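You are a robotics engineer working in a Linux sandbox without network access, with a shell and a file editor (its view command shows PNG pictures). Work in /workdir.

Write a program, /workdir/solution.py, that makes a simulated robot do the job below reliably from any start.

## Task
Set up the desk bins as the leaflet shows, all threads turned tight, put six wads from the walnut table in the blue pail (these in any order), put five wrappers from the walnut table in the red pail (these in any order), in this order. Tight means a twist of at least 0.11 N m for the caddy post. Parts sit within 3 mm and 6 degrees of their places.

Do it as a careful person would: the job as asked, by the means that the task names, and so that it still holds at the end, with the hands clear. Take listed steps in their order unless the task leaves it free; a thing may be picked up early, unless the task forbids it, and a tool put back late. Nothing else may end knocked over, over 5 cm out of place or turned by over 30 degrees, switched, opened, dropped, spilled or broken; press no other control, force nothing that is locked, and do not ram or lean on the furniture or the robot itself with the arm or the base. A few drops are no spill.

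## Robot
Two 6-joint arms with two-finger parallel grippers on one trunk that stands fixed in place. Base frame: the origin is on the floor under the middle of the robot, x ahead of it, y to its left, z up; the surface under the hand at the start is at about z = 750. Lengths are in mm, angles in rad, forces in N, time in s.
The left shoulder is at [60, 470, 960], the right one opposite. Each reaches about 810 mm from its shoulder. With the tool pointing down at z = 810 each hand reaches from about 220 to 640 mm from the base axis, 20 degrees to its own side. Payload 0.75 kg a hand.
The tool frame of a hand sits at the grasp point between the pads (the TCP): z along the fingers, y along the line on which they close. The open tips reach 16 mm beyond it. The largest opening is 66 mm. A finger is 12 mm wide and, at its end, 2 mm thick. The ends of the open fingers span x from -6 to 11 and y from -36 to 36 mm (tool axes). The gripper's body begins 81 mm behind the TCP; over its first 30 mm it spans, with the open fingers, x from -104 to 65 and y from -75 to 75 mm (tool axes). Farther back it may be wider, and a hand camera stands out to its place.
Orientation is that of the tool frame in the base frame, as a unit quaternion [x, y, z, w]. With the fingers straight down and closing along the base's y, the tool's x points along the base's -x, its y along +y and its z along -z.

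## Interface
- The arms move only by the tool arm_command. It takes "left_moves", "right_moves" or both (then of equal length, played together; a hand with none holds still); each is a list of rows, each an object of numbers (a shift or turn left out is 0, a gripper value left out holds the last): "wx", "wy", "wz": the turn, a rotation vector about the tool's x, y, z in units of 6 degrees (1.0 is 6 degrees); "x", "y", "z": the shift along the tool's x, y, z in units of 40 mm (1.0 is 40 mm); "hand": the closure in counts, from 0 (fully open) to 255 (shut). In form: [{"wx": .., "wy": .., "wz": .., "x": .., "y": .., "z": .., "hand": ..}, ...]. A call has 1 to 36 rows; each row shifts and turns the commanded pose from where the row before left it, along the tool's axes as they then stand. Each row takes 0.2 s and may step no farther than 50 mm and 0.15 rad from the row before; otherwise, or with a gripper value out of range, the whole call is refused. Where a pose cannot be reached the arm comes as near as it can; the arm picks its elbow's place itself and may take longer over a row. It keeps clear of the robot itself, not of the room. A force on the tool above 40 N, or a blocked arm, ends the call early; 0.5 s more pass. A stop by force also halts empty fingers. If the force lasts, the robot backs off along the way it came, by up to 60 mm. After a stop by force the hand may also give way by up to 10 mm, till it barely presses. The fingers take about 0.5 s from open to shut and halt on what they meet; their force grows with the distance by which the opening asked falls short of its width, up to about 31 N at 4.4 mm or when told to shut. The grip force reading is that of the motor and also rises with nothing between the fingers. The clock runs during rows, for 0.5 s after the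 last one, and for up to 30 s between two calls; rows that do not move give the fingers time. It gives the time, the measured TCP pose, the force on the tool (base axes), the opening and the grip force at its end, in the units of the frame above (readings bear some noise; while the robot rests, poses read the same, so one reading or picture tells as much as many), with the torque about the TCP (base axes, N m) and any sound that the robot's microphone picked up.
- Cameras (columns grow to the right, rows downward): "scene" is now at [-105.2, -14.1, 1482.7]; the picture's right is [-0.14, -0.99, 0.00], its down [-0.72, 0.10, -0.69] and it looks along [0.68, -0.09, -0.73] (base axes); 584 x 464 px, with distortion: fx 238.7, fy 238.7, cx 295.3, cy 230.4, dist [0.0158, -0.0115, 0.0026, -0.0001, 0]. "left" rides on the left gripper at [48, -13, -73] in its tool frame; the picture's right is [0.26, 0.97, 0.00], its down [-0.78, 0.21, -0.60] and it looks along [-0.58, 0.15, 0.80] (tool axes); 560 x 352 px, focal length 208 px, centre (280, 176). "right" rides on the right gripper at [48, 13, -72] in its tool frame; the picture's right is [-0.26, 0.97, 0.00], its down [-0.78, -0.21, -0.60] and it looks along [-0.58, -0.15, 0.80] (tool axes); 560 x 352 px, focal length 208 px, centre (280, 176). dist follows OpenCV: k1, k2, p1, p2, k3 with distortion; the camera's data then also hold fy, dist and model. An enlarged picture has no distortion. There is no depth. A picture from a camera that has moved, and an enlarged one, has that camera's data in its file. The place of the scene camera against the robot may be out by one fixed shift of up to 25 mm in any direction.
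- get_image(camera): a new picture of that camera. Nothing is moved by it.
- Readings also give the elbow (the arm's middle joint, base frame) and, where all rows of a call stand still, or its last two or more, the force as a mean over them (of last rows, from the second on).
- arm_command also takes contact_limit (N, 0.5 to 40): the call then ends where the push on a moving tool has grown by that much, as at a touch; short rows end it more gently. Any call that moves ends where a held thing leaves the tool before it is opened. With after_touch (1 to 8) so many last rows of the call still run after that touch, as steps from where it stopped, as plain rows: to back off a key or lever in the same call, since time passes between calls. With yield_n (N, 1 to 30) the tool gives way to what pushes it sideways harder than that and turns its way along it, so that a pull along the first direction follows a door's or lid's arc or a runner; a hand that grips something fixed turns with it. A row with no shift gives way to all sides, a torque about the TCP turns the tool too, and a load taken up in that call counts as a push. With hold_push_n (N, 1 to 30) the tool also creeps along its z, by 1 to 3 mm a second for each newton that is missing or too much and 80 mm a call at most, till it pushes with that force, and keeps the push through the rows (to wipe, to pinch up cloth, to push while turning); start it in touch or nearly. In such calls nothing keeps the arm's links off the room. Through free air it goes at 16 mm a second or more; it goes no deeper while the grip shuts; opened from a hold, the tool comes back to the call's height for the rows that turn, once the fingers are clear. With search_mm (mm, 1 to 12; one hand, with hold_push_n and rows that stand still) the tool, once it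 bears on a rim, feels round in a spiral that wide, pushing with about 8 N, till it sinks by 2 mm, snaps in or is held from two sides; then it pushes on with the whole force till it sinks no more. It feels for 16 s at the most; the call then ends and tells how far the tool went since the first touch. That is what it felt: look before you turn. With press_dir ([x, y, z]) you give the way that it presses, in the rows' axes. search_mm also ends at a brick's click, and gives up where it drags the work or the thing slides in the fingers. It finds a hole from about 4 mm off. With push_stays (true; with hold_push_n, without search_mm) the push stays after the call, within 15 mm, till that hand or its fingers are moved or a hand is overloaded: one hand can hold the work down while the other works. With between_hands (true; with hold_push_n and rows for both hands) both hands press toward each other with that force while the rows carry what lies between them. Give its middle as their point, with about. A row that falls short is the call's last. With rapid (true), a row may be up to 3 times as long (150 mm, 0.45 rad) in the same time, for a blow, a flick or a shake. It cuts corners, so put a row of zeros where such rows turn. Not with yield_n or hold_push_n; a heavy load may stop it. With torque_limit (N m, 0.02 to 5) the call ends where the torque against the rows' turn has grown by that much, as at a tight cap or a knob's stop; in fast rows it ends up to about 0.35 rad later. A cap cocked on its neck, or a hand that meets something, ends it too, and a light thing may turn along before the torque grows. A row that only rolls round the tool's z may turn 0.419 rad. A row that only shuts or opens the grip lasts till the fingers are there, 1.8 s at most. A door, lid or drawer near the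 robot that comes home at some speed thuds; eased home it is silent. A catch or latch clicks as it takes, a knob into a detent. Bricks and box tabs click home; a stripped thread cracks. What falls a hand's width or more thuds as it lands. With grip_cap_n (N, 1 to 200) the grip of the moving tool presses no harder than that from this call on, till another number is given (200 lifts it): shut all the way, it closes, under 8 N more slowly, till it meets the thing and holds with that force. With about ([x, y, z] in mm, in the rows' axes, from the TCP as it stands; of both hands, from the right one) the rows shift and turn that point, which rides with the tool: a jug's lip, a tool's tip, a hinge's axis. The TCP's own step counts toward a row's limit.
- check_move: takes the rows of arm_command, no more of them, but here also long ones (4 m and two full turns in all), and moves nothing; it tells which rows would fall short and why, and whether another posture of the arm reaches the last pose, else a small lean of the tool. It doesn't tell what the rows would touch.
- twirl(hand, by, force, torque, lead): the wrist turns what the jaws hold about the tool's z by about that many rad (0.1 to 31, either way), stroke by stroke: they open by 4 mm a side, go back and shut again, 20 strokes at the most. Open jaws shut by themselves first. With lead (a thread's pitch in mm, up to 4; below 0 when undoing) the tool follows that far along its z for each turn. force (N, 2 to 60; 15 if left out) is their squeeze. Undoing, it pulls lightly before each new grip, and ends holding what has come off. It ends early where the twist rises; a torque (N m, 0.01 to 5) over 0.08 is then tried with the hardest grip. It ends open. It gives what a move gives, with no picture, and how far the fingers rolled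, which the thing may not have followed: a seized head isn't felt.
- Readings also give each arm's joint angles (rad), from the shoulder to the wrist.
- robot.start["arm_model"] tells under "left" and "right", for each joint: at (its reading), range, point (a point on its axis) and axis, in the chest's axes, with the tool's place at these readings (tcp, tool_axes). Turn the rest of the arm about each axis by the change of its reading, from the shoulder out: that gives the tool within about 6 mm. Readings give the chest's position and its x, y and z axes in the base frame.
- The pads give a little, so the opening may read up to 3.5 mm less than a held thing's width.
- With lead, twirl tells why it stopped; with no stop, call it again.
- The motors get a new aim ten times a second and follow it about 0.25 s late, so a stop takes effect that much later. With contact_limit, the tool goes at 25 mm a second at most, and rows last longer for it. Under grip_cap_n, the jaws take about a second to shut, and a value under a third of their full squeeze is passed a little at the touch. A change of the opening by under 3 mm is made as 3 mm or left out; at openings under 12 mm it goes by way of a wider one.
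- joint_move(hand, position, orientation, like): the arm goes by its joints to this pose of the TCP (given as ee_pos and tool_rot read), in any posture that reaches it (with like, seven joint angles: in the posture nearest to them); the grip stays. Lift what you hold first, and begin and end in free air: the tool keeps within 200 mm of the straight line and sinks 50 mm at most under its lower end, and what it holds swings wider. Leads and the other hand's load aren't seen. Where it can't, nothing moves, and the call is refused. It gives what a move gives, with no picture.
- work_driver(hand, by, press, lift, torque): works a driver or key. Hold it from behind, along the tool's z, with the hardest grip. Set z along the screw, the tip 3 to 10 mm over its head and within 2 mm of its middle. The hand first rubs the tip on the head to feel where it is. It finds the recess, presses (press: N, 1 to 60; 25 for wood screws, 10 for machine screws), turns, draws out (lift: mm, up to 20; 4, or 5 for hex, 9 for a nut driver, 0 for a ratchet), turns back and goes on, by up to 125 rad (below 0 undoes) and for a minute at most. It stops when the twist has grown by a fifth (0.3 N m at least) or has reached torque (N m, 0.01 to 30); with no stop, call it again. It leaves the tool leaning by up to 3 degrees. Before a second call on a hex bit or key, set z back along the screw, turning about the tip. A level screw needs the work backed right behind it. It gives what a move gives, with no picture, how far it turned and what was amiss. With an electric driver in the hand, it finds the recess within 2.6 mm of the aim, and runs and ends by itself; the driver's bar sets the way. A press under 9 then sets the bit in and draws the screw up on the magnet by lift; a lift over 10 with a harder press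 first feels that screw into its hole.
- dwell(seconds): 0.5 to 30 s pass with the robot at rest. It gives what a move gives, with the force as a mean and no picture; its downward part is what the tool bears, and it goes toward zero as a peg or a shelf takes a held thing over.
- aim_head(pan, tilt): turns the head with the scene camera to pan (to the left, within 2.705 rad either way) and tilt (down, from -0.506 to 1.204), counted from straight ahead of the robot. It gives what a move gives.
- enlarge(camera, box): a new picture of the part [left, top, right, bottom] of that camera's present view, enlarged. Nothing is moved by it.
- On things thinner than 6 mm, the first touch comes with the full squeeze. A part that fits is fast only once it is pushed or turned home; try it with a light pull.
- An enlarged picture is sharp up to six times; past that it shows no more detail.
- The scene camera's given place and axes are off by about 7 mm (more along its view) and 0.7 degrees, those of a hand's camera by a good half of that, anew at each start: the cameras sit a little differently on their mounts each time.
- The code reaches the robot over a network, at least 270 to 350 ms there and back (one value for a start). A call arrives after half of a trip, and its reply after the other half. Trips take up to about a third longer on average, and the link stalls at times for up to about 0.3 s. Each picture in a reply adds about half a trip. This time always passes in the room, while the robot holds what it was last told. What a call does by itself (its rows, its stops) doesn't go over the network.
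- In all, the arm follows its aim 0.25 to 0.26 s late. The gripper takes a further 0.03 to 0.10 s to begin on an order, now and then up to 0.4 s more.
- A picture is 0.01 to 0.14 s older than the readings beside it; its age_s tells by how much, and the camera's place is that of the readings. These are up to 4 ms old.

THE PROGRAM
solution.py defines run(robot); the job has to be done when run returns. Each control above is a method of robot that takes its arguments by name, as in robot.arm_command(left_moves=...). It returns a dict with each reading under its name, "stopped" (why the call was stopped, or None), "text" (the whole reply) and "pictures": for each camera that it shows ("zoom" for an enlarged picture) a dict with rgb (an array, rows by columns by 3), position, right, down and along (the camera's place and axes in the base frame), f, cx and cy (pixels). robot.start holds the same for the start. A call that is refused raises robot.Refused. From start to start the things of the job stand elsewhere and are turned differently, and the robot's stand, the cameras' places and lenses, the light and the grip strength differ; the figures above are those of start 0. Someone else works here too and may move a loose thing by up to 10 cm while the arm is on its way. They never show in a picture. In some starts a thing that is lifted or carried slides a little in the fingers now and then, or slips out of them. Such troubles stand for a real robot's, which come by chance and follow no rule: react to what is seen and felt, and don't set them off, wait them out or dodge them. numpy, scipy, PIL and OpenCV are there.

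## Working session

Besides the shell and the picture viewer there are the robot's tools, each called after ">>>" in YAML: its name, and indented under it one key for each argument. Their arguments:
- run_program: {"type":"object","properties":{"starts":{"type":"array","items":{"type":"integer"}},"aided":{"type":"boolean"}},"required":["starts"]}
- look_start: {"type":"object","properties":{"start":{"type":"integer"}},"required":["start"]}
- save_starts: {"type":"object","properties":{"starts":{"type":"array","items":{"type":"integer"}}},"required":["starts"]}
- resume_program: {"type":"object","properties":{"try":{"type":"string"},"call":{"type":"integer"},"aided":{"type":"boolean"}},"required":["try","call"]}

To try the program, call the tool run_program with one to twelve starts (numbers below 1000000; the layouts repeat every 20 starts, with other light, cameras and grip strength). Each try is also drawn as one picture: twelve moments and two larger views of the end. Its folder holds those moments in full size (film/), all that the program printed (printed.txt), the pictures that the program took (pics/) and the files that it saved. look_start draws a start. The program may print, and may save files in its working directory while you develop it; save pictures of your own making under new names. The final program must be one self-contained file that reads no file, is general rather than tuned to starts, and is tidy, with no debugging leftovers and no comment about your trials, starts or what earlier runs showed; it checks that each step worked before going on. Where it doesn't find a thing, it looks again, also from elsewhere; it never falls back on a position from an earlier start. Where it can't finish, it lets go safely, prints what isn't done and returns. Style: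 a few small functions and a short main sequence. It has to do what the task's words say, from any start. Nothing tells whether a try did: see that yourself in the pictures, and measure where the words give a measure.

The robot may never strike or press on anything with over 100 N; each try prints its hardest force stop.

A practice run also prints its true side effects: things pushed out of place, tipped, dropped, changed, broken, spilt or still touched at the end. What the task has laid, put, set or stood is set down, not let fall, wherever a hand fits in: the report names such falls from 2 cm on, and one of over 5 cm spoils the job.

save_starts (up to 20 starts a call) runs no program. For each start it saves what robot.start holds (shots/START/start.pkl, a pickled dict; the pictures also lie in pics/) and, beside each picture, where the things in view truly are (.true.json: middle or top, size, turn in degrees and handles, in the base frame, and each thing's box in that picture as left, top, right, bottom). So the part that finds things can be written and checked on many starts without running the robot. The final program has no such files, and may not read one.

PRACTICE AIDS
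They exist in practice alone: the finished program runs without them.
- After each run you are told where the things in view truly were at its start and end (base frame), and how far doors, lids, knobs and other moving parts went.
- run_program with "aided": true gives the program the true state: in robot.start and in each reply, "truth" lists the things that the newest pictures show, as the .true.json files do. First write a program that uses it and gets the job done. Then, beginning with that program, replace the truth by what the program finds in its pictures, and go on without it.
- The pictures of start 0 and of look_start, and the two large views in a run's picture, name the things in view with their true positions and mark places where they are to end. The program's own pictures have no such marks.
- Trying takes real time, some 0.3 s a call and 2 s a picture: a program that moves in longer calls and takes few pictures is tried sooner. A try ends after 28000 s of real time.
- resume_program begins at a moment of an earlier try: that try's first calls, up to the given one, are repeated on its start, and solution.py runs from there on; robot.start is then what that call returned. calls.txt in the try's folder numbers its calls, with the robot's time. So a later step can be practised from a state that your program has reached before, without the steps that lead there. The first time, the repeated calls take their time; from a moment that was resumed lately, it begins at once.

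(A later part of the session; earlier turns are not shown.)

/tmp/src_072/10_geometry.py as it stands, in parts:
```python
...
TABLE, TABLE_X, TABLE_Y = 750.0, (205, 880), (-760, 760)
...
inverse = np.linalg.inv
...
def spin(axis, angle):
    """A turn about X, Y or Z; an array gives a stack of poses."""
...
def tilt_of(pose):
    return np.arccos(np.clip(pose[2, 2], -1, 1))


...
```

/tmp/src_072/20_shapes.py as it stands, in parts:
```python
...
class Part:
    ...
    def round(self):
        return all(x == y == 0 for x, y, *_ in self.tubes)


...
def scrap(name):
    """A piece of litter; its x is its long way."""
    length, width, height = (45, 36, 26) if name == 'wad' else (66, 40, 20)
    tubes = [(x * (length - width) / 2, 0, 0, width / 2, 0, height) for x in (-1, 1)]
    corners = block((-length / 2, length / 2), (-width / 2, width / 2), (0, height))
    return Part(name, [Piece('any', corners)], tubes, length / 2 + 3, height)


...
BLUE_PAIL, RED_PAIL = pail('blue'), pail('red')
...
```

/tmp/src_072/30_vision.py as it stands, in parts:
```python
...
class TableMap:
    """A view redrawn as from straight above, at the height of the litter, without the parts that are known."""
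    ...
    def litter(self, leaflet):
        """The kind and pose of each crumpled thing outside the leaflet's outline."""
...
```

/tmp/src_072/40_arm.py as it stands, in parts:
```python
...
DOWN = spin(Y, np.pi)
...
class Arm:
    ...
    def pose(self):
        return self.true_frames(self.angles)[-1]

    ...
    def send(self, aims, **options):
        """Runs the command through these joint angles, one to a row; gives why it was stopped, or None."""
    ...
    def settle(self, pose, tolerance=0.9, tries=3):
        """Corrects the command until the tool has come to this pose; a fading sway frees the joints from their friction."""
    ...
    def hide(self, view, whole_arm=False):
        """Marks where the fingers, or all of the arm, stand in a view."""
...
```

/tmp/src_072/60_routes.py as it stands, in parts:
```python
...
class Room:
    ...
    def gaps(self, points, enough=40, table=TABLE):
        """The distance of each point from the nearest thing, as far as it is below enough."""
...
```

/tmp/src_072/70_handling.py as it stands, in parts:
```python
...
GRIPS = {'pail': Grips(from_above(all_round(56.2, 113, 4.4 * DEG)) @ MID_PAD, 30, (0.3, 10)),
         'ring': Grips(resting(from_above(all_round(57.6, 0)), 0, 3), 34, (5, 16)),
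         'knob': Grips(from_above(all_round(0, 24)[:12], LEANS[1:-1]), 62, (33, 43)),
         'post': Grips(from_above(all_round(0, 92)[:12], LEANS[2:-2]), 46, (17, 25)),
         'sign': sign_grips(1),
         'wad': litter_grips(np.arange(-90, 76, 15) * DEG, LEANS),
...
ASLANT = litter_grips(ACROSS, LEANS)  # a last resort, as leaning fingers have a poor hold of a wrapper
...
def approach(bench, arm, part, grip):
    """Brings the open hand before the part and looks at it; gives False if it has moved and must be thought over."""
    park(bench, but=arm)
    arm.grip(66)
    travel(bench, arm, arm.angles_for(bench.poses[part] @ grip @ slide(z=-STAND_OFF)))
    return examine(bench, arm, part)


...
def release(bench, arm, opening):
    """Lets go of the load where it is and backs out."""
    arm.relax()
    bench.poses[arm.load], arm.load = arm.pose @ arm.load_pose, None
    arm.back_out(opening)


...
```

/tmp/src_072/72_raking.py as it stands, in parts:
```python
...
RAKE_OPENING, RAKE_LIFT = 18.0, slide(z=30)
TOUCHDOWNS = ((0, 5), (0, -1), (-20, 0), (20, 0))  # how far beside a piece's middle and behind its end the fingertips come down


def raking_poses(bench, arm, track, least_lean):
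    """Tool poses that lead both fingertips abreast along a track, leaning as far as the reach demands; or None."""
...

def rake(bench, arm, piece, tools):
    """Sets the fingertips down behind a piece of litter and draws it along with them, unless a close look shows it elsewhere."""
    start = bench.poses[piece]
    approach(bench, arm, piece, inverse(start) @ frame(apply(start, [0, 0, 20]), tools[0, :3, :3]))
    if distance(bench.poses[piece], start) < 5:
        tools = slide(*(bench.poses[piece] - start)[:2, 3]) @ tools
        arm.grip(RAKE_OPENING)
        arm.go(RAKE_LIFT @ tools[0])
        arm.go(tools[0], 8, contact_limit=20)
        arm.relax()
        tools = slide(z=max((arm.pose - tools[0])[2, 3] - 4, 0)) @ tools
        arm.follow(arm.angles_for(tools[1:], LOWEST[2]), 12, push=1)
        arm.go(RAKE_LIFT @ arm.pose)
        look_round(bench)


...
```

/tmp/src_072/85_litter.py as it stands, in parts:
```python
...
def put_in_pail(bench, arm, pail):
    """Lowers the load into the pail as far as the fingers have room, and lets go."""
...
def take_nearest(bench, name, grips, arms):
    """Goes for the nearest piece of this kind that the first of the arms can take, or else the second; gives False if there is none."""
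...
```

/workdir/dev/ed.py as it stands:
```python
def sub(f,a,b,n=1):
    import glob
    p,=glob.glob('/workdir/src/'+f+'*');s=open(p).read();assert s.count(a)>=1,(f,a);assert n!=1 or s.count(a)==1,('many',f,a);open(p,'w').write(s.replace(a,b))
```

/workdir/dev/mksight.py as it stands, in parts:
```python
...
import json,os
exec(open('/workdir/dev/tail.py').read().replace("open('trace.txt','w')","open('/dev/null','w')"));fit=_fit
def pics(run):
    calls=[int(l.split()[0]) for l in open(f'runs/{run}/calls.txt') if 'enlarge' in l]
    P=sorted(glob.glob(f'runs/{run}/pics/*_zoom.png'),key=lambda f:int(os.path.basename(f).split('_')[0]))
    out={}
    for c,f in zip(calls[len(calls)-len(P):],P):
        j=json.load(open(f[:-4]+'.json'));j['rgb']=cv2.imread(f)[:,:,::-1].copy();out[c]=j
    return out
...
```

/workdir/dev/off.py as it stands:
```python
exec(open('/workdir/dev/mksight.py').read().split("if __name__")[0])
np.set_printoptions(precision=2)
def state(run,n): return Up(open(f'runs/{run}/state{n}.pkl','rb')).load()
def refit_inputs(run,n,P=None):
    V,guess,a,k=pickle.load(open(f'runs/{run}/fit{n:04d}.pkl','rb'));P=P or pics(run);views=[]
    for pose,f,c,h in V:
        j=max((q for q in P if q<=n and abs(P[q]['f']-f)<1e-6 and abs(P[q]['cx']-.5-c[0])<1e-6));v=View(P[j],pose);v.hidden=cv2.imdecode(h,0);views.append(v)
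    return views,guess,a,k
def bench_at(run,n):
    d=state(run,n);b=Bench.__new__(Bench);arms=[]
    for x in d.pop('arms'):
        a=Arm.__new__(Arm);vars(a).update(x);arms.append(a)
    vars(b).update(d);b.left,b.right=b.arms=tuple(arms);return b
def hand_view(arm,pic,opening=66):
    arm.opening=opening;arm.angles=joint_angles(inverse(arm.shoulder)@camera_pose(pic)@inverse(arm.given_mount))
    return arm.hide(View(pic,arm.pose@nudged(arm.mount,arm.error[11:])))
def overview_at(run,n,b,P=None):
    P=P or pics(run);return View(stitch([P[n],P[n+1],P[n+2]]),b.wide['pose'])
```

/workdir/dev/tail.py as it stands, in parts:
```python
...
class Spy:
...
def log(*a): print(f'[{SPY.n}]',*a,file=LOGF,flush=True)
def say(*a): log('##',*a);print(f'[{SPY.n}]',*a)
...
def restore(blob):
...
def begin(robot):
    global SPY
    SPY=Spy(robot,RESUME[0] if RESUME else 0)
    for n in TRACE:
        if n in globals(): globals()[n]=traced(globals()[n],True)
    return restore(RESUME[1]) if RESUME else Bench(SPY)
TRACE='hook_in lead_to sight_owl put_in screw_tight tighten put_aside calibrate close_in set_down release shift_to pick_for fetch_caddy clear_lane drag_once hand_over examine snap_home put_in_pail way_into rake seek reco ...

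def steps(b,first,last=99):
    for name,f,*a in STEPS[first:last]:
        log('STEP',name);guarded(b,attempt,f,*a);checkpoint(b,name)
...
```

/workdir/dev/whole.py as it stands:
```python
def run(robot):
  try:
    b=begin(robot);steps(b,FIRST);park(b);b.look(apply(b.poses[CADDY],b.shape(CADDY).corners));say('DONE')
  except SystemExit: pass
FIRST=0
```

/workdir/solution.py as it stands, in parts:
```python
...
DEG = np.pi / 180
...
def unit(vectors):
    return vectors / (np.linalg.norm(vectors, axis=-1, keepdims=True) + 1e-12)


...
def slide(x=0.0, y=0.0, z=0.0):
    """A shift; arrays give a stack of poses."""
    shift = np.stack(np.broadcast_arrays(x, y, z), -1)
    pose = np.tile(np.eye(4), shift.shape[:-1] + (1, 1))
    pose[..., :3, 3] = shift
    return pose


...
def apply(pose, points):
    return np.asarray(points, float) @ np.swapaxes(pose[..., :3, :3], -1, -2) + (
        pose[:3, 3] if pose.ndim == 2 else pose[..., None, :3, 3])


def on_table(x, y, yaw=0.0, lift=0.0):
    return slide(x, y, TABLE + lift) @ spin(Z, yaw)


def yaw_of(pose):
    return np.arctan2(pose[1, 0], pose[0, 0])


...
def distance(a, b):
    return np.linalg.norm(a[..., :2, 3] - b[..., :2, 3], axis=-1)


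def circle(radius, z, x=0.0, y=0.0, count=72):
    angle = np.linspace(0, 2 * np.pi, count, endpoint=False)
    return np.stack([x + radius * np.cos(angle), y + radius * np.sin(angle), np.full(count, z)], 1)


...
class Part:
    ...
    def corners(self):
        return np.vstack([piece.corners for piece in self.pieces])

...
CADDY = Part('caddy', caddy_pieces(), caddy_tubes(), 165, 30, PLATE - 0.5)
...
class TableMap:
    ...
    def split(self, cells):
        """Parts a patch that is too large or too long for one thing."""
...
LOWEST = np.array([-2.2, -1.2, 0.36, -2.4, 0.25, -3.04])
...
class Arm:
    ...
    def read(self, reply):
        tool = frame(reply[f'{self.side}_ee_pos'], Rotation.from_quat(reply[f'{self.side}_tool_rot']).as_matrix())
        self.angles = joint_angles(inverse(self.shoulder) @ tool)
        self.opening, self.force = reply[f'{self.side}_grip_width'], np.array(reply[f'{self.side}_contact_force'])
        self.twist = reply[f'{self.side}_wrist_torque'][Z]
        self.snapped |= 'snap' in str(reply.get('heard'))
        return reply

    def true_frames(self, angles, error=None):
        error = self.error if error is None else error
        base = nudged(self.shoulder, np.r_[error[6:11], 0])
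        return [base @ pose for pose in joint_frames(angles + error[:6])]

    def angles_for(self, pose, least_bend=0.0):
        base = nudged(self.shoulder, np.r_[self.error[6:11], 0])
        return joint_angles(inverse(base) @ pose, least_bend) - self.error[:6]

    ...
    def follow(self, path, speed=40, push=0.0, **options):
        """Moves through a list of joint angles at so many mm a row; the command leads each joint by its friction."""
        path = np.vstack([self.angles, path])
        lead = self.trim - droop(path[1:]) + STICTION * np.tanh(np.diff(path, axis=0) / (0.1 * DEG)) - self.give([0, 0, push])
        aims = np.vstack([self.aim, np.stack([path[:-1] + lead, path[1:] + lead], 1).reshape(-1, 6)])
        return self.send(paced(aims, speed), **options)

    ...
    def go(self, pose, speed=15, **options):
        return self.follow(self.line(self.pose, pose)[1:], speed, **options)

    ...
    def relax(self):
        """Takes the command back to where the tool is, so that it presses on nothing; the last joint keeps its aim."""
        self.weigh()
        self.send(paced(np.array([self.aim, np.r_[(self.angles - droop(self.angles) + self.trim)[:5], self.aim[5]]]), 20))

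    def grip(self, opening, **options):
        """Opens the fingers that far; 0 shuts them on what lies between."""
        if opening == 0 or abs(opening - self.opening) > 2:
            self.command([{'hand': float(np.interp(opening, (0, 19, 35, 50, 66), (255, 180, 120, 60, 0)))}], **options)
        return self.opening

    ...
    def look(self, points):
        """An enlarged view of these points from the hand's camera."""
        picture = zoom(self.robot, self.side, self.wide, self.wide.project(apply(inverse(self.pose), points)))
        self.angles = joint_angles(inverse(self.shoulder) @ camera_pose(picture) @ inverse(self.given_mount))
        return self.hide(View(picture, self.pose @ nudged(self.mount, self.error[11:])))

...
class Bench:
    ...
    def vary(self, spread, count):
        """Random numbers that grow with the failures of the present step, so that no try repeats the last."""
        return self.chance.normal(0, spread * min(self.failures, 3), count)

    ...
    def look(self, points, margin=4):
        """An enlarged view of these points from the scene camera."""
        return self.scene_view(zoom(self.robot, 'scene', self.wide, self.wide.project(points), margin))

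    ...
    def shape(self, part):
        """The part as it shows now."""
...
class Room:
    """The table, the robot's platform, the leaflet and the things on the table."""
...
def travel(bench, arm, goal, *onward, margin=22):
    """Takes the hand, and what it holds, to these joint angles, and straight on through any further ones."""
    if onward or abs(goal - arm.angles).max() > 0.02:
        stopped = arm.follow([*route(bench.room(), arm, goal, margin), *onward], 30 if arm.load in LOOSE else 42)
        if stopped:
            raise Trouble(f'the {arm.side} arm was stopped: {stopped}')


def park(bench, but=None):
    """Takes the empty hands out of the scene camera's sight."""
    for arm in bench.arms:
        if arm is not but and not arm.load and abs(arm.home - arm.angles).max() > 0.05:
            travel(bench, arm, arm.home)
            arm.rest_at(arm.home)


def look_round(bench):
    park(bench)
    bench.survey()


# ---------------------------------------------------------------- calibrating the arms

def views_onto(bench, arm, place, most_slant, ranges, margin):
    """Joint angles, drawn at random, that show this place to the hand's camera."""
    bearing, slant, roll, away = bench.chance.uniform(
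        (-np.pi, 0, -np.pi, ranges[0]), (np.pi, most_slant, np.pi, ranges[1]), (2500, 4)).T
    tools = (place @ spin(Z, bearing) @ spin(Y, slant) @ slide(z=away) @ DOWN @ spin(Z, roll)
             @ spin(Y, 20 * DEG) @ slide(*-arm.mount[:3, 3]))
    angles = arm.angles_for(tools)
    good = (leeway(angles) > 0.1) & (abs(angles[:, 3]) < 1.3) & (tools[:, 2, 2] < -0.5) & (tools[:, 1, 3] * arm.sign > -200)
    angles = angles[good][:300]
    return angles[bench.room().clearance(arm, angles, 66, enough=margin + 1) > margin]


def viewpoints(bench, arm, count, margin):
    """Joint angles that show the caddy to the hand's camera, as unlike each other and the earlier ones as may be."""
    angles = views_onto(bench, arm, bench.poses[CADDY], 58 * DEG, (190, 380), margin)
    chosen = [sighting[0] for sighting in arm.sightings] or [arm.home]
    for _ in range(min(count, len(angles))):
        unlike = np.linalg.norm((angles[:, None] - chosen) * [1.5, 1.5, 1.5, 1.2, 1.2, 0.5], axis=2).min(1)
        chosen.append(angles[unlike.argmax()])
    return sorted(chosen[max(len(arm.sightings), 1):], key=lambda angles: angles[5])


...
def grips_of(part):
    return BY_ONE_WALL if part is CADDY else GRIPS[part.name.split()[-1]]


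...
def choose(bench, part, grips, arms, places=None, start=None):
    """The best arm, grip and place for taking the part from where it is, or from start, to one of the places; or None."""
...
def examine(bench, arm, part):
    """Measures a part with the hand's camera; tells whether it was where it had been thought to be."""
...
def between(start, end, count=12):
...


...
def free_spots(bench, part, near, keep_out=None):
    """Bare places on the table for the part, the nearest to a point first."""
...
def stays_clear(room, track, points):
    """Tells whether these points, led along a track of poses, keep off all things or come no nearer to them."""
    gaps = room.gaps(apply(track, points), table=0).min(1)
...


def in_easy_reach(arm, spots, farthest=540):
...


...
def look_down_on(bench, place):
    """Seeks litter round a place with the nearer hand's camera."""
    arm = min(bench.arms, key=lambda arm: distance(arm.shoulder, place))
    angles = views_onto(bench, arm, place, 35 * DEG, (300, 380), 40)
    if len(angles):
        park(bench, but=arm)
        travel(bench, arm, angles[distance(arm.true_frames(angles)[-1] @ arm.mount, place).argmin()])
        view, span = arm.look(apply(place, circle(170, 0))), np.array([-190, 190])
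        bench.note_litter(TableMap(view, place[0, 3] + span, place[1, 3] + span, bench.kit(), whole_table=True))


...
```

View /tmp/m.png

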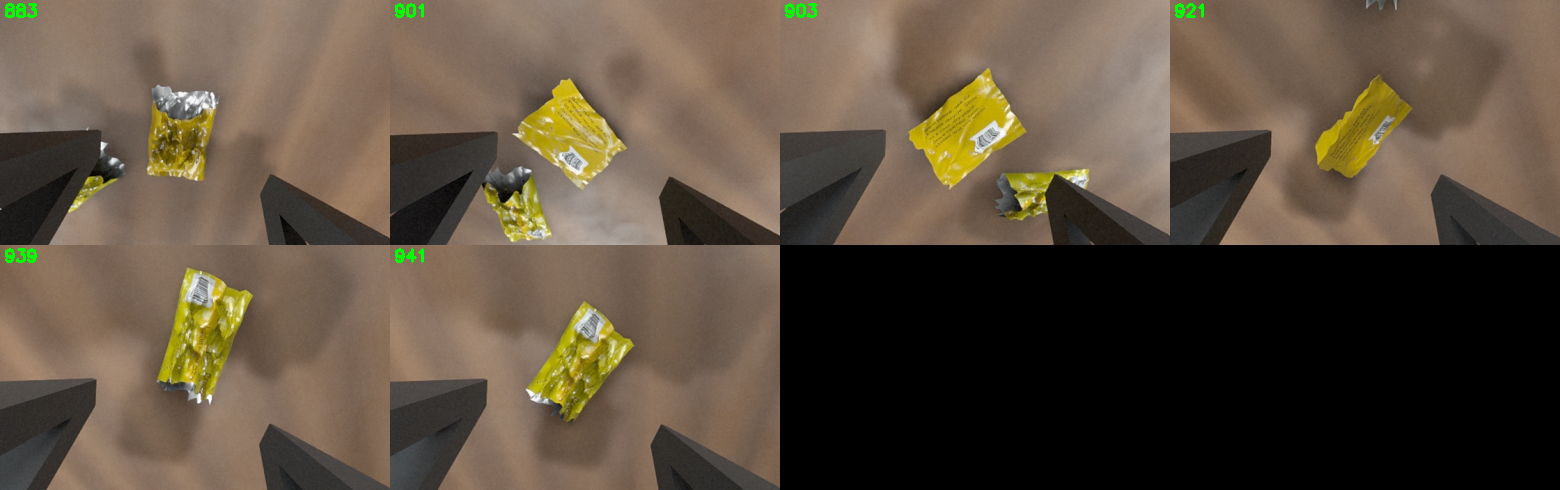

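```bash
cd /workdir && cat > /tmp/e.py <<'E'
exec(open('dev/ed.py').read())
s=open('src/72_raking.py').read()
head=s[:s.index('def rake(')]
head=head.replace("""TOUCHDOWNS = ((0, 5), (0, -1), (-20, 0), (20, 0))  # how far beside a piece's middle and behind its end the fingertips come down
""","""BEHIND, ON_TOP = ((0, 5), (0, -1), (-20, 0), (20, 0)), ((0, -11), (0, -20))  # how far beside its middle and behind its end
RAKINGS = [(lean, *touchdown) for touchdowns in (BEHIND, ON_TOP) for lean in (0, 25 * DEG, 42 * DEG) for touchdown in touchdowns]
""")
open('src/72_raking.py','w').write(head+'''def rake(bench, arm, tools):
    """Sets the fingertips down behind a piece of litter, or on it, and draws it along with them."""
    park(bench, but=arm)
    arm.grip(RAKE_OPENING)
    travel(bench, arm, arm.angles_for(RAKE_LIFT @ tools[0] @ slide(z=-35)))
    arm.go(RAKE_LIFT @ tools[0])
    arm.go(tools[0], 8, contact_limit=20)
    arm.relax()
    tools = slide(z=max((arm.pose - tools[0])[2, 3] - 4, 0)) @ tools
    arm.follow(arm.angles_for(tools[1:], LOWEST[2]), 12, push=1)
    arm.go(RAKE_LIFT @ arm.pose)
    arm.grip(66)
    look_round(bench)


def rake_free(bench, piece):
    """Rakes a piece of litter to the nearest spot where it can be taken; gives False if there is no way."""
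    watcher = hover_over(bench, bench.poses[piece], (190, 270))
    if watcher:
        examine(bench, watcher, piece)
    start, kit = bench.poses[piece], Room(bench.kit(), bench.leaflet)
    spots = free_spots(bench, piece, start[:2, 3] + bench.vary(15, 2))
    spots = spots[in_easy_reach(bench.left, spots, 560) | in_easy_reach(bench.right, spots, 560)]
    ways = spots - start[:2, 3]
    kinds = np.c_[np.arctan2(*ways.T[::-1]) // (8 * DEG), np.linalg.norm(ways, axis=1) // 50]
    tracks = (between(start, on_table(*spot, yaw_of(start)), 6) for spot in spots[np.sort(np.unique(kinds, axis=0, return_index=True)[1])])
    clear = itertools.islice((track for track in tracks if stays_clear(kit, track, circle(piece.radius, 10, count=12))), 50)
    for (lean, beside, gap), track in itertools.product(RAKINGS + bench.vary(1.5, 3) * [0, 1, 1], clear):
        back = unit((track[0] - track[-1])[:3, 3])
        behind = back * (np.linalg.norm(back @ start[:3, :3] * piece.corners.max(0)) + gap) + np.cross(back, [0, 0, beside])
        for arm in sorted(bench.arms, key=lambda arm: distance(arm.shoulder, start)):
            tools = raking_poses(bench, arm, slide(*behind[:2], 2) @ track, lean)
            if tools is not None and choose(bench, piece, grips_of(piece), bench.arms, start=track[-1]):
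                rake(bench, arm, tools)
                return True
    return False

''')
sub('85','''    arm = min(bench.arms, key=lambda arm: distance(arm.shoulder, place))
    angles = views_onto(bench, arm, place, 35 * DEG, (300, 380), 40)
    if len(angles):
        park(bench, but=arm)
        travel(bench, arm, angles[distance(arm.true_frames(angles)[-1] @ arm.mount, place).argmin()])
''','''    arm = hover_over(bench, place, (300, 380))
    if arm:
''')
sub('60','''# ---------------------------------------------------------------- calibrating the arms

def views_onto''','''def views_onto''')
sub('60','''def viewpoints(''','''def hover_over(bench, place, ranges):
    """Brings the nearer hand's camera over a place; gives that arm, or None if it does not get there."""
    arm = min(bench.arms, key=lambda arm: distance(arm.shoulder, place))
    angles = views_onto(bench, arm, place, 35 * DEG, ranges, 35)
    if not len(angles):
        return None
    park(bench, but=arm)
    travel(bench, arm, angles[distance(arm.true_frames(angles)[-1] @ arm.mount, place).argmin()])
    return arm


# ---------------------------------------------------------------- calibrating the arms

def viewpoints(''')
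E
python3 /tmp/e.py
cat > dev/build.py <<'E'
#!/usr/bin/env python3
# build.py [experiment.py [RUN:STATE[:FIRST[:LAST]] ...]]
import sys,glob,base64,zlib,re
s=''.join(open(f).read() for f in sorted(glob.glob('/workdir/src/*.py')))
if len(sys.argv)>1:
    R=[]
    for a in sys.argv[2:]:
        run,n,first,last=(a.split(':')+['0','99'][len(a.split(':'))-2:])
        t=[float(l.split()[1]) for l in open(f'/workdir/runs/{run}/calls.txt') if l.split()[0]==n][0]
        R.append((t,int(n),int(first),int(last),base64.b64encode(zlib.compress(open(f'/workdir/runs/{run}/state{n}.pkl','rb').read())).decode()))
    s+=open('/workdir/dev/tail.py').read()+f'RESUMES={R!r}\n'+open(sys.argv[1]).read()
open('/workdir/solution.py','w').write(s.rstrip()+'\n');compile(s,'s','exec')
E
python3 - <<'E'
s=open('/workdir/dev/tail.py').read()
s=s.replace("""    global SPY
    SPY=Spy(robot,RESUME[0] if RESUME else 0)""","""    global SPY,FIRST,LAST
    RESUME=min(RESUMES,key=lambda r:abs(r[0]-robot.start['time_s']),default=None) if robot.start['time_s']>1 else None
    FIRST,LAST=RESUME[2:4] if RESUME else (0,99)
    SPY=Spy(robot,RESUME[1] if RESUME else 0)""").replace("restore(RESUME[1])","restore(RESUME[4])").replace("rake seek","rake rake_free seek")
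open('/workdir/dev/tail.py','w').write(s)
open('/workdir/dev/whole.py','w').write('''def run(robot):
  try:
    b=begin(robot);steps(b,FIRST,LAST);park(b);b.look(apply(b.poses[CADDY],b.shape(CADDY).corners));say('DONE')
  except SystemExit: pass
''')
E
cat > dev/rs.sh <<'E'
#!/bin/bash
# rs.sh RUN:STATE:FIRST[:LAST] ...
python3 dev/build.py dev/whole.py "$@"
E
cat /tmp/s5.py; head -20 dev/mksight.py; tail -3 runs/072_start96/calls.txt
```

```text
exec(open('/workdir/dev/off.py').read())
run='071_start68';P=pics(run)
b=bench_at(run,910)
v=overview_at(run,875,b,P)
for a in b.arms: a.angles=a.home;a.hide(v,whole_arm=True)
b.map=TableMap(v,TABLE_X,TABLE_Y,b.kit(),whole_table=True)
w,=b.litter('wrapper')
def rake(bench,arm,piece,tools): print('   rake',arm.side,show(tools[0]),show(tools[-1]))
c=b.poses[CADDY]
print(show(c))
b.failures=0
for x in (440,460,485):
  for y in (-130,-55,0,70):
    for yaw in (0,45,90,135):
        b.poses[w]=on_table(x,y,yaw*DEG);t=time.time()
        if b.room({w:None}).gaps(apply(b.poses[w],w.corners+[0,0,3])[None],table=0).min()<-3: continue
        if choose(b,w,GRIPS['wrapper'],b.arms): r='take'
        elif choose(b,w,ASLANT,b.arms): r='aslant'
        else: r=rake_free(b,w)
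        print(x,y,yaw,r,f'{time.time()-t:.1f}')
exec(open('/workdir/dev/lib.py').read())
import json,os
exec(open('/workdir/dev/tail.py').read().replace("open('trace.txt','w')","open('/dev/null','w')"));fit=_fit
def pics(run):
    calls=[int(l.split()[0]) for l in open(f'runs/{run}/calls.txt') if 'enlarge' in l]
    P=sorted(glob.glob(f'runs/{run}/pics/*_zoom.png'),key=lambda f:int(os.path.basename(f).split('_')[0]))
    out={}
    for c,f in zip(calls[len(calls)-len(P):],P):
        j=json.load(open(f[:-4]+'.json'));j['rgb']=cv2.imread(f)[:,:,::-1].copy();out[c]=j
    return out
if __name__=='__main__':
  D=[]
  for run,st in (('023_start0',198),('023_start4',322),('023_start2',50),('015_start0',49),('013_start4',None),('012_start7',None)):
    fs=glob.glob(f'runs/{run}/state*.pkl')
    if not fs: continue
    d=Up(open(f'runs/{run}/state{st}.pkl' if st else fs[0],'rb')).load();P=pics(run)
    for x in d['arms']:
        x.pop('wide');x.pop('robot');L=[]
        for ang,seen,true in x['sightings']:
            cam=x['shoulder']@joint_frames(ang)[-1]@x['given_mount']
1454 3056.9 s joint_move
1455 3060.6 s arm_command
1456 3061.0 s enlarge
```

```bash
cd /workdir && cat dev/lib.py | head -5; cat > /tmp/s5.py <<'E'
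exec(open('/workdir/dev/off.py').read())
run='072_start96';P=pics(run)
b=bench_at(run,994)
v=overview_at(run,959,b,P)
for a in b.arms: a.angles=a.home;a.hide(v,whole_arm=True)
b.map=TableMap(v,TABLE_X,TABLE_Y,b.kit(),whole_table=True)
w,=b.litter('wrapper')
out=[]
def rake(bench,arm,tools): out.append(f"{arm.side[0]}{tilt_of(tools[0]@DOWN)/DEG:.0f}")
def hover_over(b,place,r):
    arm = min(b.arms, key=lambda arm: distance(arm.shoulder, place))
    out.append('' if len(views_onto(b, arm, place, 35 * DEG, r, 35)) else 'NOVIEW')
b.failures=0
def test(x,y):
    R=[]
    for yaw in (0,45,90,135):
        b.poses[w]=on_table(x,y,yaw*DEG);out.clear()
        if Room(b.kit(),b.leaflet).gaps(apply(b.poses[w],w.corners*.85+[0,0,3])[None],table=0).min()<-3: R.append('-');continue
        if choose(b,w,GRIPS['wrapper'],b.arms): r='take'
        elif rake_free(b,w): r='rake'+''.join(out)
        elif choose(b,w,ASLANT,b.arms): r='aslant'
        else: r='NONE'
        R.append(r)
    print(x,y,R,flush=True)
for x,y in eval(sys.argv[1]): test(x,y)
E
sed -i '1a import sys' /tmp/s5.py
(python3 /tmp/s5.py "[(702,104),(700,0),(660,0),(700,200),(760,200),(760,350),(800,450)]" > /tmp/o1 2>&1 &
python3 /tmp/s5.py "[(700,-100),(710,-200),(720,-330),(780,-400),(820,-500),(600,680),(300,700)]" > /tmp/o2 2>&1 &
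python3 /tmp/s5.py "[(x,y) for x in (438,455) for y in (-80,-40,0,40,120)]" > /tmp/o3 2>&1 &
python3 /tmp/s5.py "[(x,y) for x in (240,) for y in (-170,-80,0,80,170)]+[(350,175),(350,-175),(240,470),(240,-470)]" > /tmp/o4 2>&1 & wait); cat /tmp/o[1-4]; nproc
```

```text
import glob,pickle,sys,time
exec(''.join(open(f).read() for f in sorted(glob.glob('/workdir/src/*.py'))))
np.set_printoptions(suppress=True,linewidth=200,precision=2)
def given(p): return frame(p['position'],np.stack([p['right'],p['down'],p['along']],1))
def overlay(view,items,sc=1.0,g=0.75,raw=None):
702 104 ['-', '-', 'NONE', '-']
700 0 ['-', '-', 'NONE', '-']
660 0 ['NONE', 'NONE', 'NONE', 'NONE']
700 200 ['rakel49', 'rakel46', 'rakel44', 'rakel47']
760 200 ['NONE', 'NONE', 'NONE', 'NONE']
760 350 ['rakel49', 'rakel49', 'rakel50', 'rakel49']
800 450 ['NONE', 'NONE', 'NONE', 'NONE']
700 -100 ['NONE', 'NONE', 'NONE', 'NONE']
710 -200 ['raker46', '-', 'raker47', '-']
720 -330 ['raker41', 'raker39', 'raker36', 'raker38']
780 -400 ['raker48', 'raker47', 'raker48', 'raker47']
820 -500 ['NONE', 'NONE', 'NONE', 'NONE']
600 680 ['take', 'take', 'take', 'take']
300 700 ['take', 'take', 'take', 'take']
438 -80 ['raker25', 'raker42', 'raker42', 'raker42']
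438 -40 ['raker42', 'raker42', 'NONE', 'NONE']
438 0 ['NONE', 'NONE', 'NONE', 'NONE']
438 40 ['rakel42', 'NONE', 'NONE', 'NONE']
438 120 ['rakel25', 'rakel25', 'rakel25', 'rakel25']
455 -80 ['raker25', 'raker25', 'raker25', 'raker25']
455 -40 ['raker25', 'raker25', 'raker42', 'raker42']
455 0 ['raker42', 'NONE', 'NONE', 'NONE']
455 40 ['rakel42', 'rakel42', 'rakel42', 'rakel42']
455 120 ['rakel25', 'rakel25', 'rakel25', 'rakel25']
240 -170 ['take', 'take', 'raker25', 'raker25']
240 -80 ['aslant', 'NONE', 'NONE', 'NONE']
240 0 ['aslant', 'aslant', 'NONE', 'aslant']
240 80 ['aslant', 'NONE', 'NONE', 'NONE']
240 170 ['take', 'rakel25', 'rakel0', 'take']
350 175 ['rakel25', 'rakel25', 'rakel25', 'rakel25']
350 -175 ['raker25', 'raker25', 'raker25', 'raker25']
240 470 ['take', 'take', 'rakel0', 'take']
240 -470 ['take', 'take', 'raker0', 'take']
2
```

```bash
cd /workdir && cat > /tmp/e.py <<'E'
exec(open('dev/ed.py').read())
sub('72',"""BEHIND, ON_TOP = ((0, 5), (0, -1), (-20, 0), (20, 0)), ((0, -11), (0, -20))  # how far beside its middle and behind its end
""","""BEHIND = ((0, 5, 2), (0, -1, 2), (-20, 0, 2), (20, 0, 2))  # the fingertips' place beside a piece's middle, behind its end and above the table
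ON_TOP = ((0, -11, 6), (0, -22, 12))
""")
sub('72',"for (lean, beside, gap), track in itertools.product(RAKINGS + bench.vary(1.5, 3) * [0, 1, 1], clear):","for (lean, beside, gap, height), track in itertools.product(RAKINGS + bench.vary(1.5, 4) * [0, 1, 1, 0], clear):")
sub('72',"slide(*behind[:2], 2) @ track","slide(*behind[:2], height) @ track")
E
python3 /tmp/e.py; python3 /tmp/s5.py "[(702,104),(700,-100),(650,0),(438,0)]"
cat > dev/x6.py <<'E'
VAR={'A':(5.5,12,20,0),'B':(2.5,7,7,0),'C':(None,4,4,0),'D':(None,12,20,0)}
def truth_near(b,p):
    b.look(apply(p,circle(120,10)))
    T=[t for t in SPY.truth if t['name']=='wrapper' and 'centre' in t and t['centre'][2]<775 and np.hypot(t['centre'][0]-355,t['centre'][1]+80)>60]
    return T
def trial(b,arm,piece,v):
    press,c1,c2,dz=VAR[v];grips=GRIPS['wrapper']
    for _ in range(3):
        ch=choose(b,piece,grips,[arm])
        if not ch: return 'nogrip'
        if approach(b,arm,piece,ch[1]): break
    grip=ch[1];tool=b.poses[piece]@grip
    arm.go(tool@slide(z=-28));arm.settle(tool@slide(z=-28),3.5);arm.go(tool,8,contact_limit=10)
    step=arm.angles_for(slide(z=-2)@arm.pose)-arm.angles
    for _ in range(10):
        if arm.force[Z]<(press or 4): arm.send([arm.aim+step])
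    if press is None:
        arm.relax();z=arm.pose[2,3];arm.go(slide(z=2)@arm.pose,3)
    W=[arm.grip(0,grip_cap_n=c1)];arm.relax();W.append(arm.opening)
    arm.load,arm.load_pose=piece,inverse(arm.pose)@b.poses.pop(piece)
    try:
        W.append(arm.grip(0,grip_cap_n=c2))
        if arm.opening<8: release(b,arm,66);return f'miss {W}'
        arm.go(slide(z=15)@arm.pose,6);W.append(arm.opening)
        travel(b,arm,arm.angles_for(slide(z=60)@arm.pose));W.append(arm.opening)
        travel(b,arm,arm.home);W.append(arm.opening)
    except Trouble as e: return f'slip {W}'
    return f'ok {W}'
def tumble(b,arm,rng):
    place=on_table(430+rng.uniform(-20,20),430+rng.uniform(-20,20),rng.uniform(-1,1))
    tool=place@slide(z=rng.uniform(60,80))@DOWN@spin(X,rng.choice([-1,1])*50*DEG)
    travel(b,arm,arm.angles_for(tool));arm.grip(66);arm.load=None
    arm.go(slide(z=40)@arm.pose)
def run(robot):
  b=begin(robot);arm=b.left;rng=np.random.default_rng(SEED);k=0
  for it in range(N):
    try:
        look_round(b)
        T=truth_near(b,on_table(480,380))
        T=[t for t in T if choose(b,scrap('wrapper'),GRIPS['wrapper'],[arm],start=on_table(*t['centre'][:2],t['yaw']*DEG))]
        if not T: say('none left');break
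        t=max(T,key=lambda t:t['tilt'])
        P=[p for p in b.litter('wrapper') if np.hypot(*(b.poses[p][:2,3]-t['centre'][:2]))<30]
        if not P: say('not seen',t['centre']);b.decoys=[];continue
        v=ORDER[k%len(ORDER)] if t['tilt']>40 else UP[it%len(UP)];k+=t['tilt']>40
        r=trial(b,arm,P[0],v);d=''
        if arm.load: tumble(b,arm,rng)
        else:
            park(b);T2=truth_near(b,on_table(*t['centre'][:2]));old=[u['centre'] for u in T if u is not t]
            d=[(round(np.hypot(u['centre'][0]-t['centre'][0],u['centre'][1]-t['centre'][1])),u['tilt']) for u in T2 if all(np.hypot(u['centre'][0]-o[0],u['centre'][1]-o[1])>6 for o in old)]
        say(v,'tilt',t['tilt'],r,d)
    except Trouble as e: say('trouble',e)
SEED,N,ORDER,UP=1,24,'CB','A'
E
python3 dev/build.py dev/x6.py 072_start96:892
```

```text
702 104 ['-', '-', 'NONE', '-']
700 -100 ['raker52', 'NONE', 'NONE', 'raker51']
650 0 ['NONE', 'NONE', 'NONE', 'NONE']
438 0 ['NONE', 'NONE', 'NONE', 'NONE']
```

>>> resume_program:
  try: "072_start96"
  call: 892
  aided: true

```text
start 96: the program ran to its end; ended at 1591 s after 11 calls; force stops 0; side effects: none; picture: runs/073_start96/film.png
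truly, at the start (base frame, mm): bin caddy middle [578.0, -4.0, 765.0], turned -92.0 degrees; blue pail middle [613.0, 228.0, 810.0], turned -84.0 degrees; blue sign middle [339.0, -352.0, 779.0], turned -92.0 degrees; red pail middle [612.0, -289.0, 810.0], turned -5.0 degrees; red sign middle [304.0, -350.0, 779.0], turned -92.0 degrees; caddy post middle [374.0, -353.0, 834.0], turned 88.0 degrees; carrying knob middle [460.0, 440.0, 767.0], turned 117.0 degrees; yellow pail ring middle [780.0, 424.0, 758.0], turned -106.0 degrees; green pail ring middle [595.0, -478.0, 758.0], turned -75.0 degrees; wad middle [332.0, 331.0, 761.0], turned 63.0 degrees; wad middle [346.0, -442.0, 763.0], turned 155.0 degrees; wad middle [396.0, 112.0, 763.0], turned -31.0 degrees; wad middle [338.0, -54.0, 762.0], turned -136.0 degrees; wad middle [318.0, 239.0, 762.0], turned -4.0 degrees; wad middle [330.0, 25.0, 763.0], turned -64.0 degrees; wrapper middle [360.0, -214.0, 759.0], turned 109.0 degrees
truly, at the end (base frame, mm): bin caddy middle [338.0, 2.0, 765.0], turned -90.0 degrees; blue pail middle [351.0, 83.0, 818.0], turned -88.0 degrees; blue sign middle [276.0, 82.0, 779.0], turned -90.0 degrees; red pail middle [351.0, -79.0, 818.0], turned -90.0 degrees; red sign middle [278.0, -78.0, 779.0], turned -90.0 degrees; caddy post middle [352.0, 2.0, 842.0], turned -103.0 degrees; carrying knob middle [352.0, 2.0, 923.0], turned 27.0 degrees; yellow pail ring middle [351.0, 83.0, 874.0], turned -135.0 degrees; green pail ring middle [351.0, -79.0, 874.0], turned 17.0 degrees; wad middle [318.0, 78.0, 776.0], turned -92.0 degrees; blue pail top [351.0, 83.0, 762.0], turned -88.0 degrees; wad middle [352.0, 83.0, 774.0], turned 123.0 degrees; wad middle [362.0, 50.0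, 778.0], turned 15.0 degrees; wad middle [354.0, 118.0, 778.0], turned -6.0 degrees; wad middle [345.0, 93.0, 797.0], turned 11.0 degrees; wad middle [383.0, 92.0, 780.0], turned 96.0 degrees
[903] none left
```

```bash
cd /workdir && sed -i 's/^    return T$/    log([(t["name"],t.get("centre"),t.get("tilt")) for t in SPY.truth]);return T/' dev/x6.py && python3 dev/build.py dev/x6.py 072_start96:892
```

```text
(no output)
```

>>> resume_program:
  try: "072_start96"
  call: 892
  aided: true

```text
start 96: the program ran to its end; ended at 1686 s after 87 calls; force stops 0; side effects: none; picture: runs/074_start96/film.png
truly, at the start (base frame, mm): bin caddy middle [578.0, -4.0, 765.0], turned -92.0 degrees; blue pail middle [613.0, 228.0, 810.0], turned -84.0 degrees; blue sign middle [339.0, -352.0, 779.0], turned -92.0 degrees; red pail middle [612.0, -289.0, 810.0], turned -5.0 degrees; red sign middle [304.0, -350.0, 779.0], turned -92.0 degrees; caddy post middle [374.0, -353.0, 834.0], turned 88.0 degrees; carrying knob middle [460.0, 440.0, 767.0], turned 117.0 degrees; yellow pail ring middle [780.0, 424.0, 758.0], turned -106.0 degrees; green pail ring middle [595.0, -478.0, 758.0], turned -75.0 degrees; wad middle [332.0, 331.0, 761.0], turned 63.0 degrees; wad middle [346.0, -442.0, 763.0], turned 155.0 degrees; wad middle [396.0, 112.0, 763.0], turned -31.0 degrees; wad middle [338.0, -54.0, 762.0], turned -136.0 degrees; wad middle [318.0, 239.0, 762.0], turned -4.0 degrees; wad middle [330.0, 25.0, 763.0], turned -64.0 degrees; wrapper middle [360.0, -214.0, 759.0], turned 109.0 degrees
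truly, at the end (base frame, mm): bin caddy middle [338.0, 2.0, 765.0], turned -90.0 degrees; blue pail middle [351.0, 83.0, 818.0], turned -88.0 degrees; blue sign middle [276.0, 82.0, 779.0], turned -90.0 degrees; red pail middle [351.0, -79.0, 818.0], turned -90.0 degrees; red sign middle [278.0, -78.0, 779.0], turned -90.0 degrees; caddy post middle [352.0, 2.0, 842.0], turned -103.0 degrees; carrying knob middle [352.0, 2.0, 923.0], turned 27.0 degrees; yellow pail ring middle [351.0, 83.0, 874.0], turned -135.0 degrees; green pail ring middle [351.0, -79.0, 874.0], turned 17.0 degrees; wad middle [383.0, 92.0, 780.0], turned 96.0 degrees; wrapper middle [489.0, 494.0, 755.0], turned 4.0 degrees; wrapper middle [361.0, -75.0, 790.0], turned 56.0 degrees; wrapper middle [484.0, 428.0, 758.0], turned -14.0 degrees; sign block middle [346.0, -352.0, 762.0], turned -93.0 degrees
[904] A tilt 0 nogrip [(0, 0), (71, 158)]
[910] A tilt 0 nogrip [(0, 0), (71, 158)]
[916] A tilt 0 nogrip [(0, 0), (71, 158)]
[922] A tilt 0 nogrip [(0, 0), (71, 158)]
[928] A tilt 0 nogrip [(0, 0), (71, 158)]
[949] A tilt 0 ok [36.8, 36.8, 36.0, 35.7, 35.7, 35.7] 
[974] C tilt 158 miss [21.5, 0.0, 0.0] [(117, 166), (51, 140)]
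[979] none left
```

```bash
cd /workdir; tail -5 runs/074_start96/trace.txt | cut -c1-900
```

```text
[974] [('bin caddy', [338.0, 2.0, 765.0], 0), ('blue pail', [351.0, 83.0, 818.0], 0), ('blue sign', [276.0, 82.0, 779.0], 0), ('red pail', [351.0, -79.0, 818.0], 0), ('red sign', [278.0, -78.0, 779.0], 0), ('caddy post', [352.0, 2.0, 842.0], 0), ('carrying knob', [352.0, 2.0, 923.0], 0), ('yellow pail ring', [351.0, 83.0, 874.0], 0), ('green pail ring', [351.0, -79.0, 874.0], 0), ('wad', [383.0, 92.0, 780.0], 75), ('wrapper', [489.0, 494.0, 755.0], 166), ('wrapper', [361.0, -75.0, 790.0], 2), ('wrapper', [484.0, 428.0, 758.0], 140), ('sign block', [346.0, -352.0, 762.0], 0)]
[974] ## C tilt 158 miss [21.5, 0.0, 0.0] [(117, 166), (51, 140)]
[978]   fit caddy <[340.5  -0.2 750. ] y-90.3 t0.0> d [ 0. -0.  0.  0. -0.  0.] share 0.61 TRUE [338, 2, 765] y-90 t0
[979] [('bin caddy', [338.0, 2.0, 765.0], 0), ('blue pail', [351.0, 83.0, 818.0], 0), ('blue sign', [276.0, 82.0, 779.0], 0), ('red pail', [351.0, -79.0, 818.0], 0), ('red sign', [278.0, -78.0, 779.0], 0), ('caddy post', [352.0, 2.0, 842.0], 0), ('carrying knob', [352.0, 2.0, 923.0], 0), ('yellow pail ring', [351.0, 83.0, 874.0], 0), ('green pail ring', [351.0, -79.0, 874.0], 0), ('wad', [383.0, 92.0, 780.0], 75), ('wrapper', [489.0, 494.0, 755.0], 166), ('wrapper', [361.0, -75.0, 790.0], 2), ('wrapper', [484.0, 428.0, 758.0], 140), ('sign block', [346.0, -352.0, 762.0], 0)]
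[979] ## none left
```

```bash
cd /workdir && python3 - <<'E'
s=open('dev/x6.py').read()
s=s[:s.index('def run(')].replace('log([(t["name"],t.get("centre"),t.get("tilt")) for t in SPY.truth]);','').replace('430+rng.uniform(-20,20),430+rng.uniform(-20,20)','430+rng.uniform(-20,20),470+rng.uniform(-20,20)')+'''def run(robot):
  b=begin(robot);arm=b.left;rng=np.random.default_rng(SEED);k=0;at=on_table(480,380);first=True
  def locate(at):
    for _ in range(2):
        park(b);T=truth_near(b,at)
        if T: break
        look_round(b)
        if b.litter('wrapper'): at=b.poses[b.litter('wrapper')[0]]
    for p in b.litter('wrapper'): del b.poses[p]
    P=[scrap('wrapper') for t in T]
    for p,t in zip(P,T): b.poses[p]=on_table(*t['centre'][:2],t['yaw']*DEG)
    return T,P
  T,P=locate(at)
  for it in range(N):
    try:
        if not T: say('none left');break
        j=int(np.argmin([t['tilt'] for t in T]));t=T[j]
        if len(T)>1:
            if take_nearest(b,'wrapper',GRIPS['wrapper'],[arm]) and arm.load: put_in_pail(b,arm,RED_PAIL)
            T,P=locate(at);continue
        if not choose(b,P[j],GRIPS['wrapper'],[arm]):
            look_round(b);say('rake',t['centre'],rake_free(b,b.litter('wrapper')[0]));T,P=locate(b.poses[b.litter('wrapper')[0]]);continue
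        v=ORDER[k%len(ORDER)] if t['tilt']>40 else UP[it%len(UP)];k+=t['tilt']>40
        at=b.poses[P[j]];r=trial(b,arm,P[j],v);d=''
        if arm.load: tumble(b,arm,rng);at=on_table(430,470)
        T,P=locate(at)
        if not r.startswith('ok'): d=[(round(np.hypot(u['centre'][0]-t['centre'][0],u['centre'][1]-t['centre'][1])),u['tilt']) for u in T]
        say(v,'tilt',t['tilt'],r,d)
    except Trouble as e: say('trouble',e);T,P=locate(at)
SEED,N,ORDER,UP=1,34,'CBAD','AB'
'''
open('dev/x6.py','w').write(s)
E
python3 dev/build.py dev/x6.py 072_start96:892
```

```text
(no output)
```

>>> resume_program:
  try: "072_start96"
  call: 892
  aided: true

```text
start 96: the program ran to its end; ended at 2477 s after 498 calls; force stops 0; side effects: litter wrap1 on the floor; litter wrap1 was dropped, not set down; picture: runs/075_start96/film.png
truly, at the start (base frame, mm): bin caddy middle [578.0, -4.0, 765.0], turned -92.0 degrees; blue pail middle [613.0, 228.0, 810.0], turned -84.0 degrees; blue sign middle [339.0, -352.0, 779.0], turned -92.0 degrees; red pail middle [612.0, -289.0, 810.0], turned -5.0 degrees; red sign middle [304.0, -350.0, 779.0], turned -92.0 degrees; caddy post middle [374.0, -353.0, 834.0], turned 88.0 degrees; carrying knob middle [460.0, 440.0, 767.0], turned 117.0 degrees; yellow pail ring middle [780.0, 424.0, 758.0], turned -106.0 degrees; green pail ring middle [595.0, -478.0, 758.0], turned -75.0 degrees; wad middle [332.0, 331.0, 761.0], turned 63.0 degrees; wad middle [346.0, -442.0, 763.0], turned 155.0 degrees; wad middle [396.0, 112.0, 763.0], turned -31.0 degrees; wad middle [338.0, -54.0, 762.0], turned -136.0 degrees; wad middle [318.0, 239.0, 762.0], turned -4.0 degrees; wad middle [330.0, 25.0, 763.0],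 turned -64.0 degrees; wrapper middle [360.0, -214.0, 759.0], turned 109.0 degrees
truly, at the end (base frame, mm): bin caddy middle [338.0, 2.0, 765.0], turned -90.0 degrees; blue pail middle [351.0, 83.0, 818.0], turned -88.0 degrees; blue sign middle [276.0, 82.0, 779.0], turned -90.0 degrees; red pail middle [351.0, -79.0, 818.0], turned -90.0 degrees; red sign middle [278.0, -78.0, 779.0], turned -90.0 degrees; caddy post middle [352.0, 2.0, 842.0], turned -103.0 degrees; carrying knob middle [352.0, 2.0, 923.0], turned 27.0 degrees; yellow pail ring middle [351.0, 83.0, 874.0], turned -135.0 degrees; green pail ring middle [351.0, -79.0, 874.0], turned 17.0 degrees; wad middle [383.0, 92.0, 780.0], turned 96.0 degrees; wrapper middle [360.0, -103.0, 792.0], turned -47.0 degrees; wrapper middle [255.0, 754.0, 10.0], turned -63.0 degrees; sign block middle [346.0, -352.0, 762.0], turned -93.0 degrees
[911] trouble the fingers missed the wrapper
[926] trouble the fingers missed the wrapper
[966] C tilt 158 miss [0.0, 0.0, 0.0] [(56, 158)]
[982] B tilt 158 slip [35.1, 33.3, 33.6, 33.6, 33.6] [(213, 158)]
[1001] A tilt 158 ok [34.2, 32.5, 30.2, 30.2, 30.2, 30.2] 
[1017] D tilt 140 miss [24.4, 4.1, 3.5] [(31, 140)]
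[1033] C tilt 140 slip [13.3, 13.3, 8.4] [(85, 158)]
[1048] trouble the wrapper has slipped out of the fingers
[1069] B tilt 0 ok [60.6, 45.8, 36.8, 35.7, 35.7, 35.7] 
[1087] A tilt 0 ok [36.5, 35.4, 33.3, 33.3, 33.3, 33.3] 
[1103] B tilt 0 ok [36.5, 36.5, 36.5, 36.5, 36.5, 36.5] 
[1120] A tilt 0 ok [35.7, 34.8, 33.3, 33.3, 33.3, 33.3] 
[1137] B tilt 0 ok [38.6, 36.8, 36.5, 36.5, 36.5, 36.5] 
[1154] A tilt 140 ok [23.5, 13.0, 11.0, 11.0, 11.0, 11.0] 
[1169] D tilt 158 slip [33.6, 31.9] [(15, 158)]
[1190] C tilt 158 ok [34.5, 34.5, 34.5, 34.5, 34.5, 34.5] 
[1208] B tilt 158 ok [61.8, 49.0, 36.5, 34.5, 34.5, 34.5] 
[1222] A tilt 140 miss [18.6, 5.2, 0.0] [(40, 158)]
[1242] D tilt 158 ok [28.1, 24.6, 23.5, 23.5, 23.5, 23.5] 
[1261] C tilt 158 ok [14.2, 14.2, 14.2, 14.2, 14.2, 14.2] 
[1278] B tilt 158 ok [36.2, 34.2, 33.6, 33.6, 33.6, 33.6] 
[1295] A tilt 140 ok [33.3, 28.1, 12.8, 12.2, 12.2, 12.2] 
[1315] D tilt 140 ok [10.7, 10.4, 10.4, 10.4, 10.4, 10.4] 
[1332] A tilt 0 ok [35.7, 35.1, 33.6, 33.6, 33.6, 33.6] 
[1346] trouble the wrapper has slipped out of the fingers
[1352] trouble the wrapper is no longer where it was
[1357] trouble the wrapper is no longer where it was
[1362] trouble the wrapper is no longer where it was
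[1367] trouble the wrapper is no longer where it was
[1372] trouble the wrapper is no longer where it was
[1377] trouble the wrapper is no longer where it was
[1382] trouble the wrapper is no longer where it was
[1387] trouble the wrapper is no longer where it was
```

```bash
cd /workdir && cat > dev/hist.py <<'E'
exec(open('/workdir/dev/off.py').read())
import re
for run in sys.argv[1:]:
  ns=sorted(int(re.findall(r'state(\d+)',f)[0]) for f in glob.glob(f'runs/{run}/state*.pkl'))
  last=[]
  for n in ns:
    b=bench_at(run,n)
    s=sorted((int(q[0,3]),int(q[1,3])) for p,q in b.poses.items() if p.name in('wrapper',))
    if len(s)!=len(last) or any(np.hypot(a[0]-c[0],a[1]-c[1])>15 for a,c in zip(s,last)): print(run,n,s)
    last=s
E
python3 dev/hist.py 072_start98 072_start89; cat runs/072_start98/printed.txt runs/072_start89/printed.txt; dev/rs.sh 072_start98:857:29:30 072_start89:803:29:30
```

```text
072_start98 28 [(296, -43), (319, -192), (438, 392), (504, 179), (689, -183)]
072_start98 64 [(287, -63), (311, -212), (429, 371), (495, 159), (680, -204)]
072_start98 113 [(328, -340), (429, 371), (495, 158), (681, -204)]
072_start98 215 [(318, -328), (383, -272), (423, 232), (429, 371), (680, -204)]
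072_start98 804 [(381, -272), (422, 232), (428, 372), (679, -204)]
072_start98 822 [(422, 232), (428, 372), (679, -204)]
072_start98 841 [(422, 232), (679, -204)]
072_start98 857 [(679, -204)]
072_start98 891 []
072_start98 934 [(685, -208)]
072_start98 990 []
072_start98 1067 [(550, -300)]
072_start98 1090 []
072_start89 26 [(321, -434), (336, 247), (377, -185), (497, 223), (649, -149)]
072_start89 58 [(315, -450), (329, 231), (370, -202), (491, 206), (643, -165)]
072_start89 165 [(315, -450), (327, -334), (329, 230), (491, 206), (639, -166)]
072_start89 749 [(325, -336), (328, 230), (490, 206), (639, -167)]
072_start89 767 [(328, 230), (490, 206), (639, -167)]
072_start89 785 [(490, 206), (639, -167)]
072_start89 803 [(639, -167)]
072_start89 865 []
[113] trouble fetch_caddy 1 : the wrapper has slipped out of the fingers
[875] trouble bin_piece wrapper red pail : the wrapper could not be taken
[891] trouble bin_piece wrapper red pail : the wrapper is no longer where it was
[934] trouble bin_piece wrapper red pail : no further wrapper is to be had
[990] trouble bin_piece wrapper red pail : the wrapper is no longer where it was
[1067] trouble bin_piece wrapper red pail : the wrapper could not be taken
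[1101] DONE
[821] trouble bin_piece wrapper red pail : the wrapper could not be taken
[877] DONE
```

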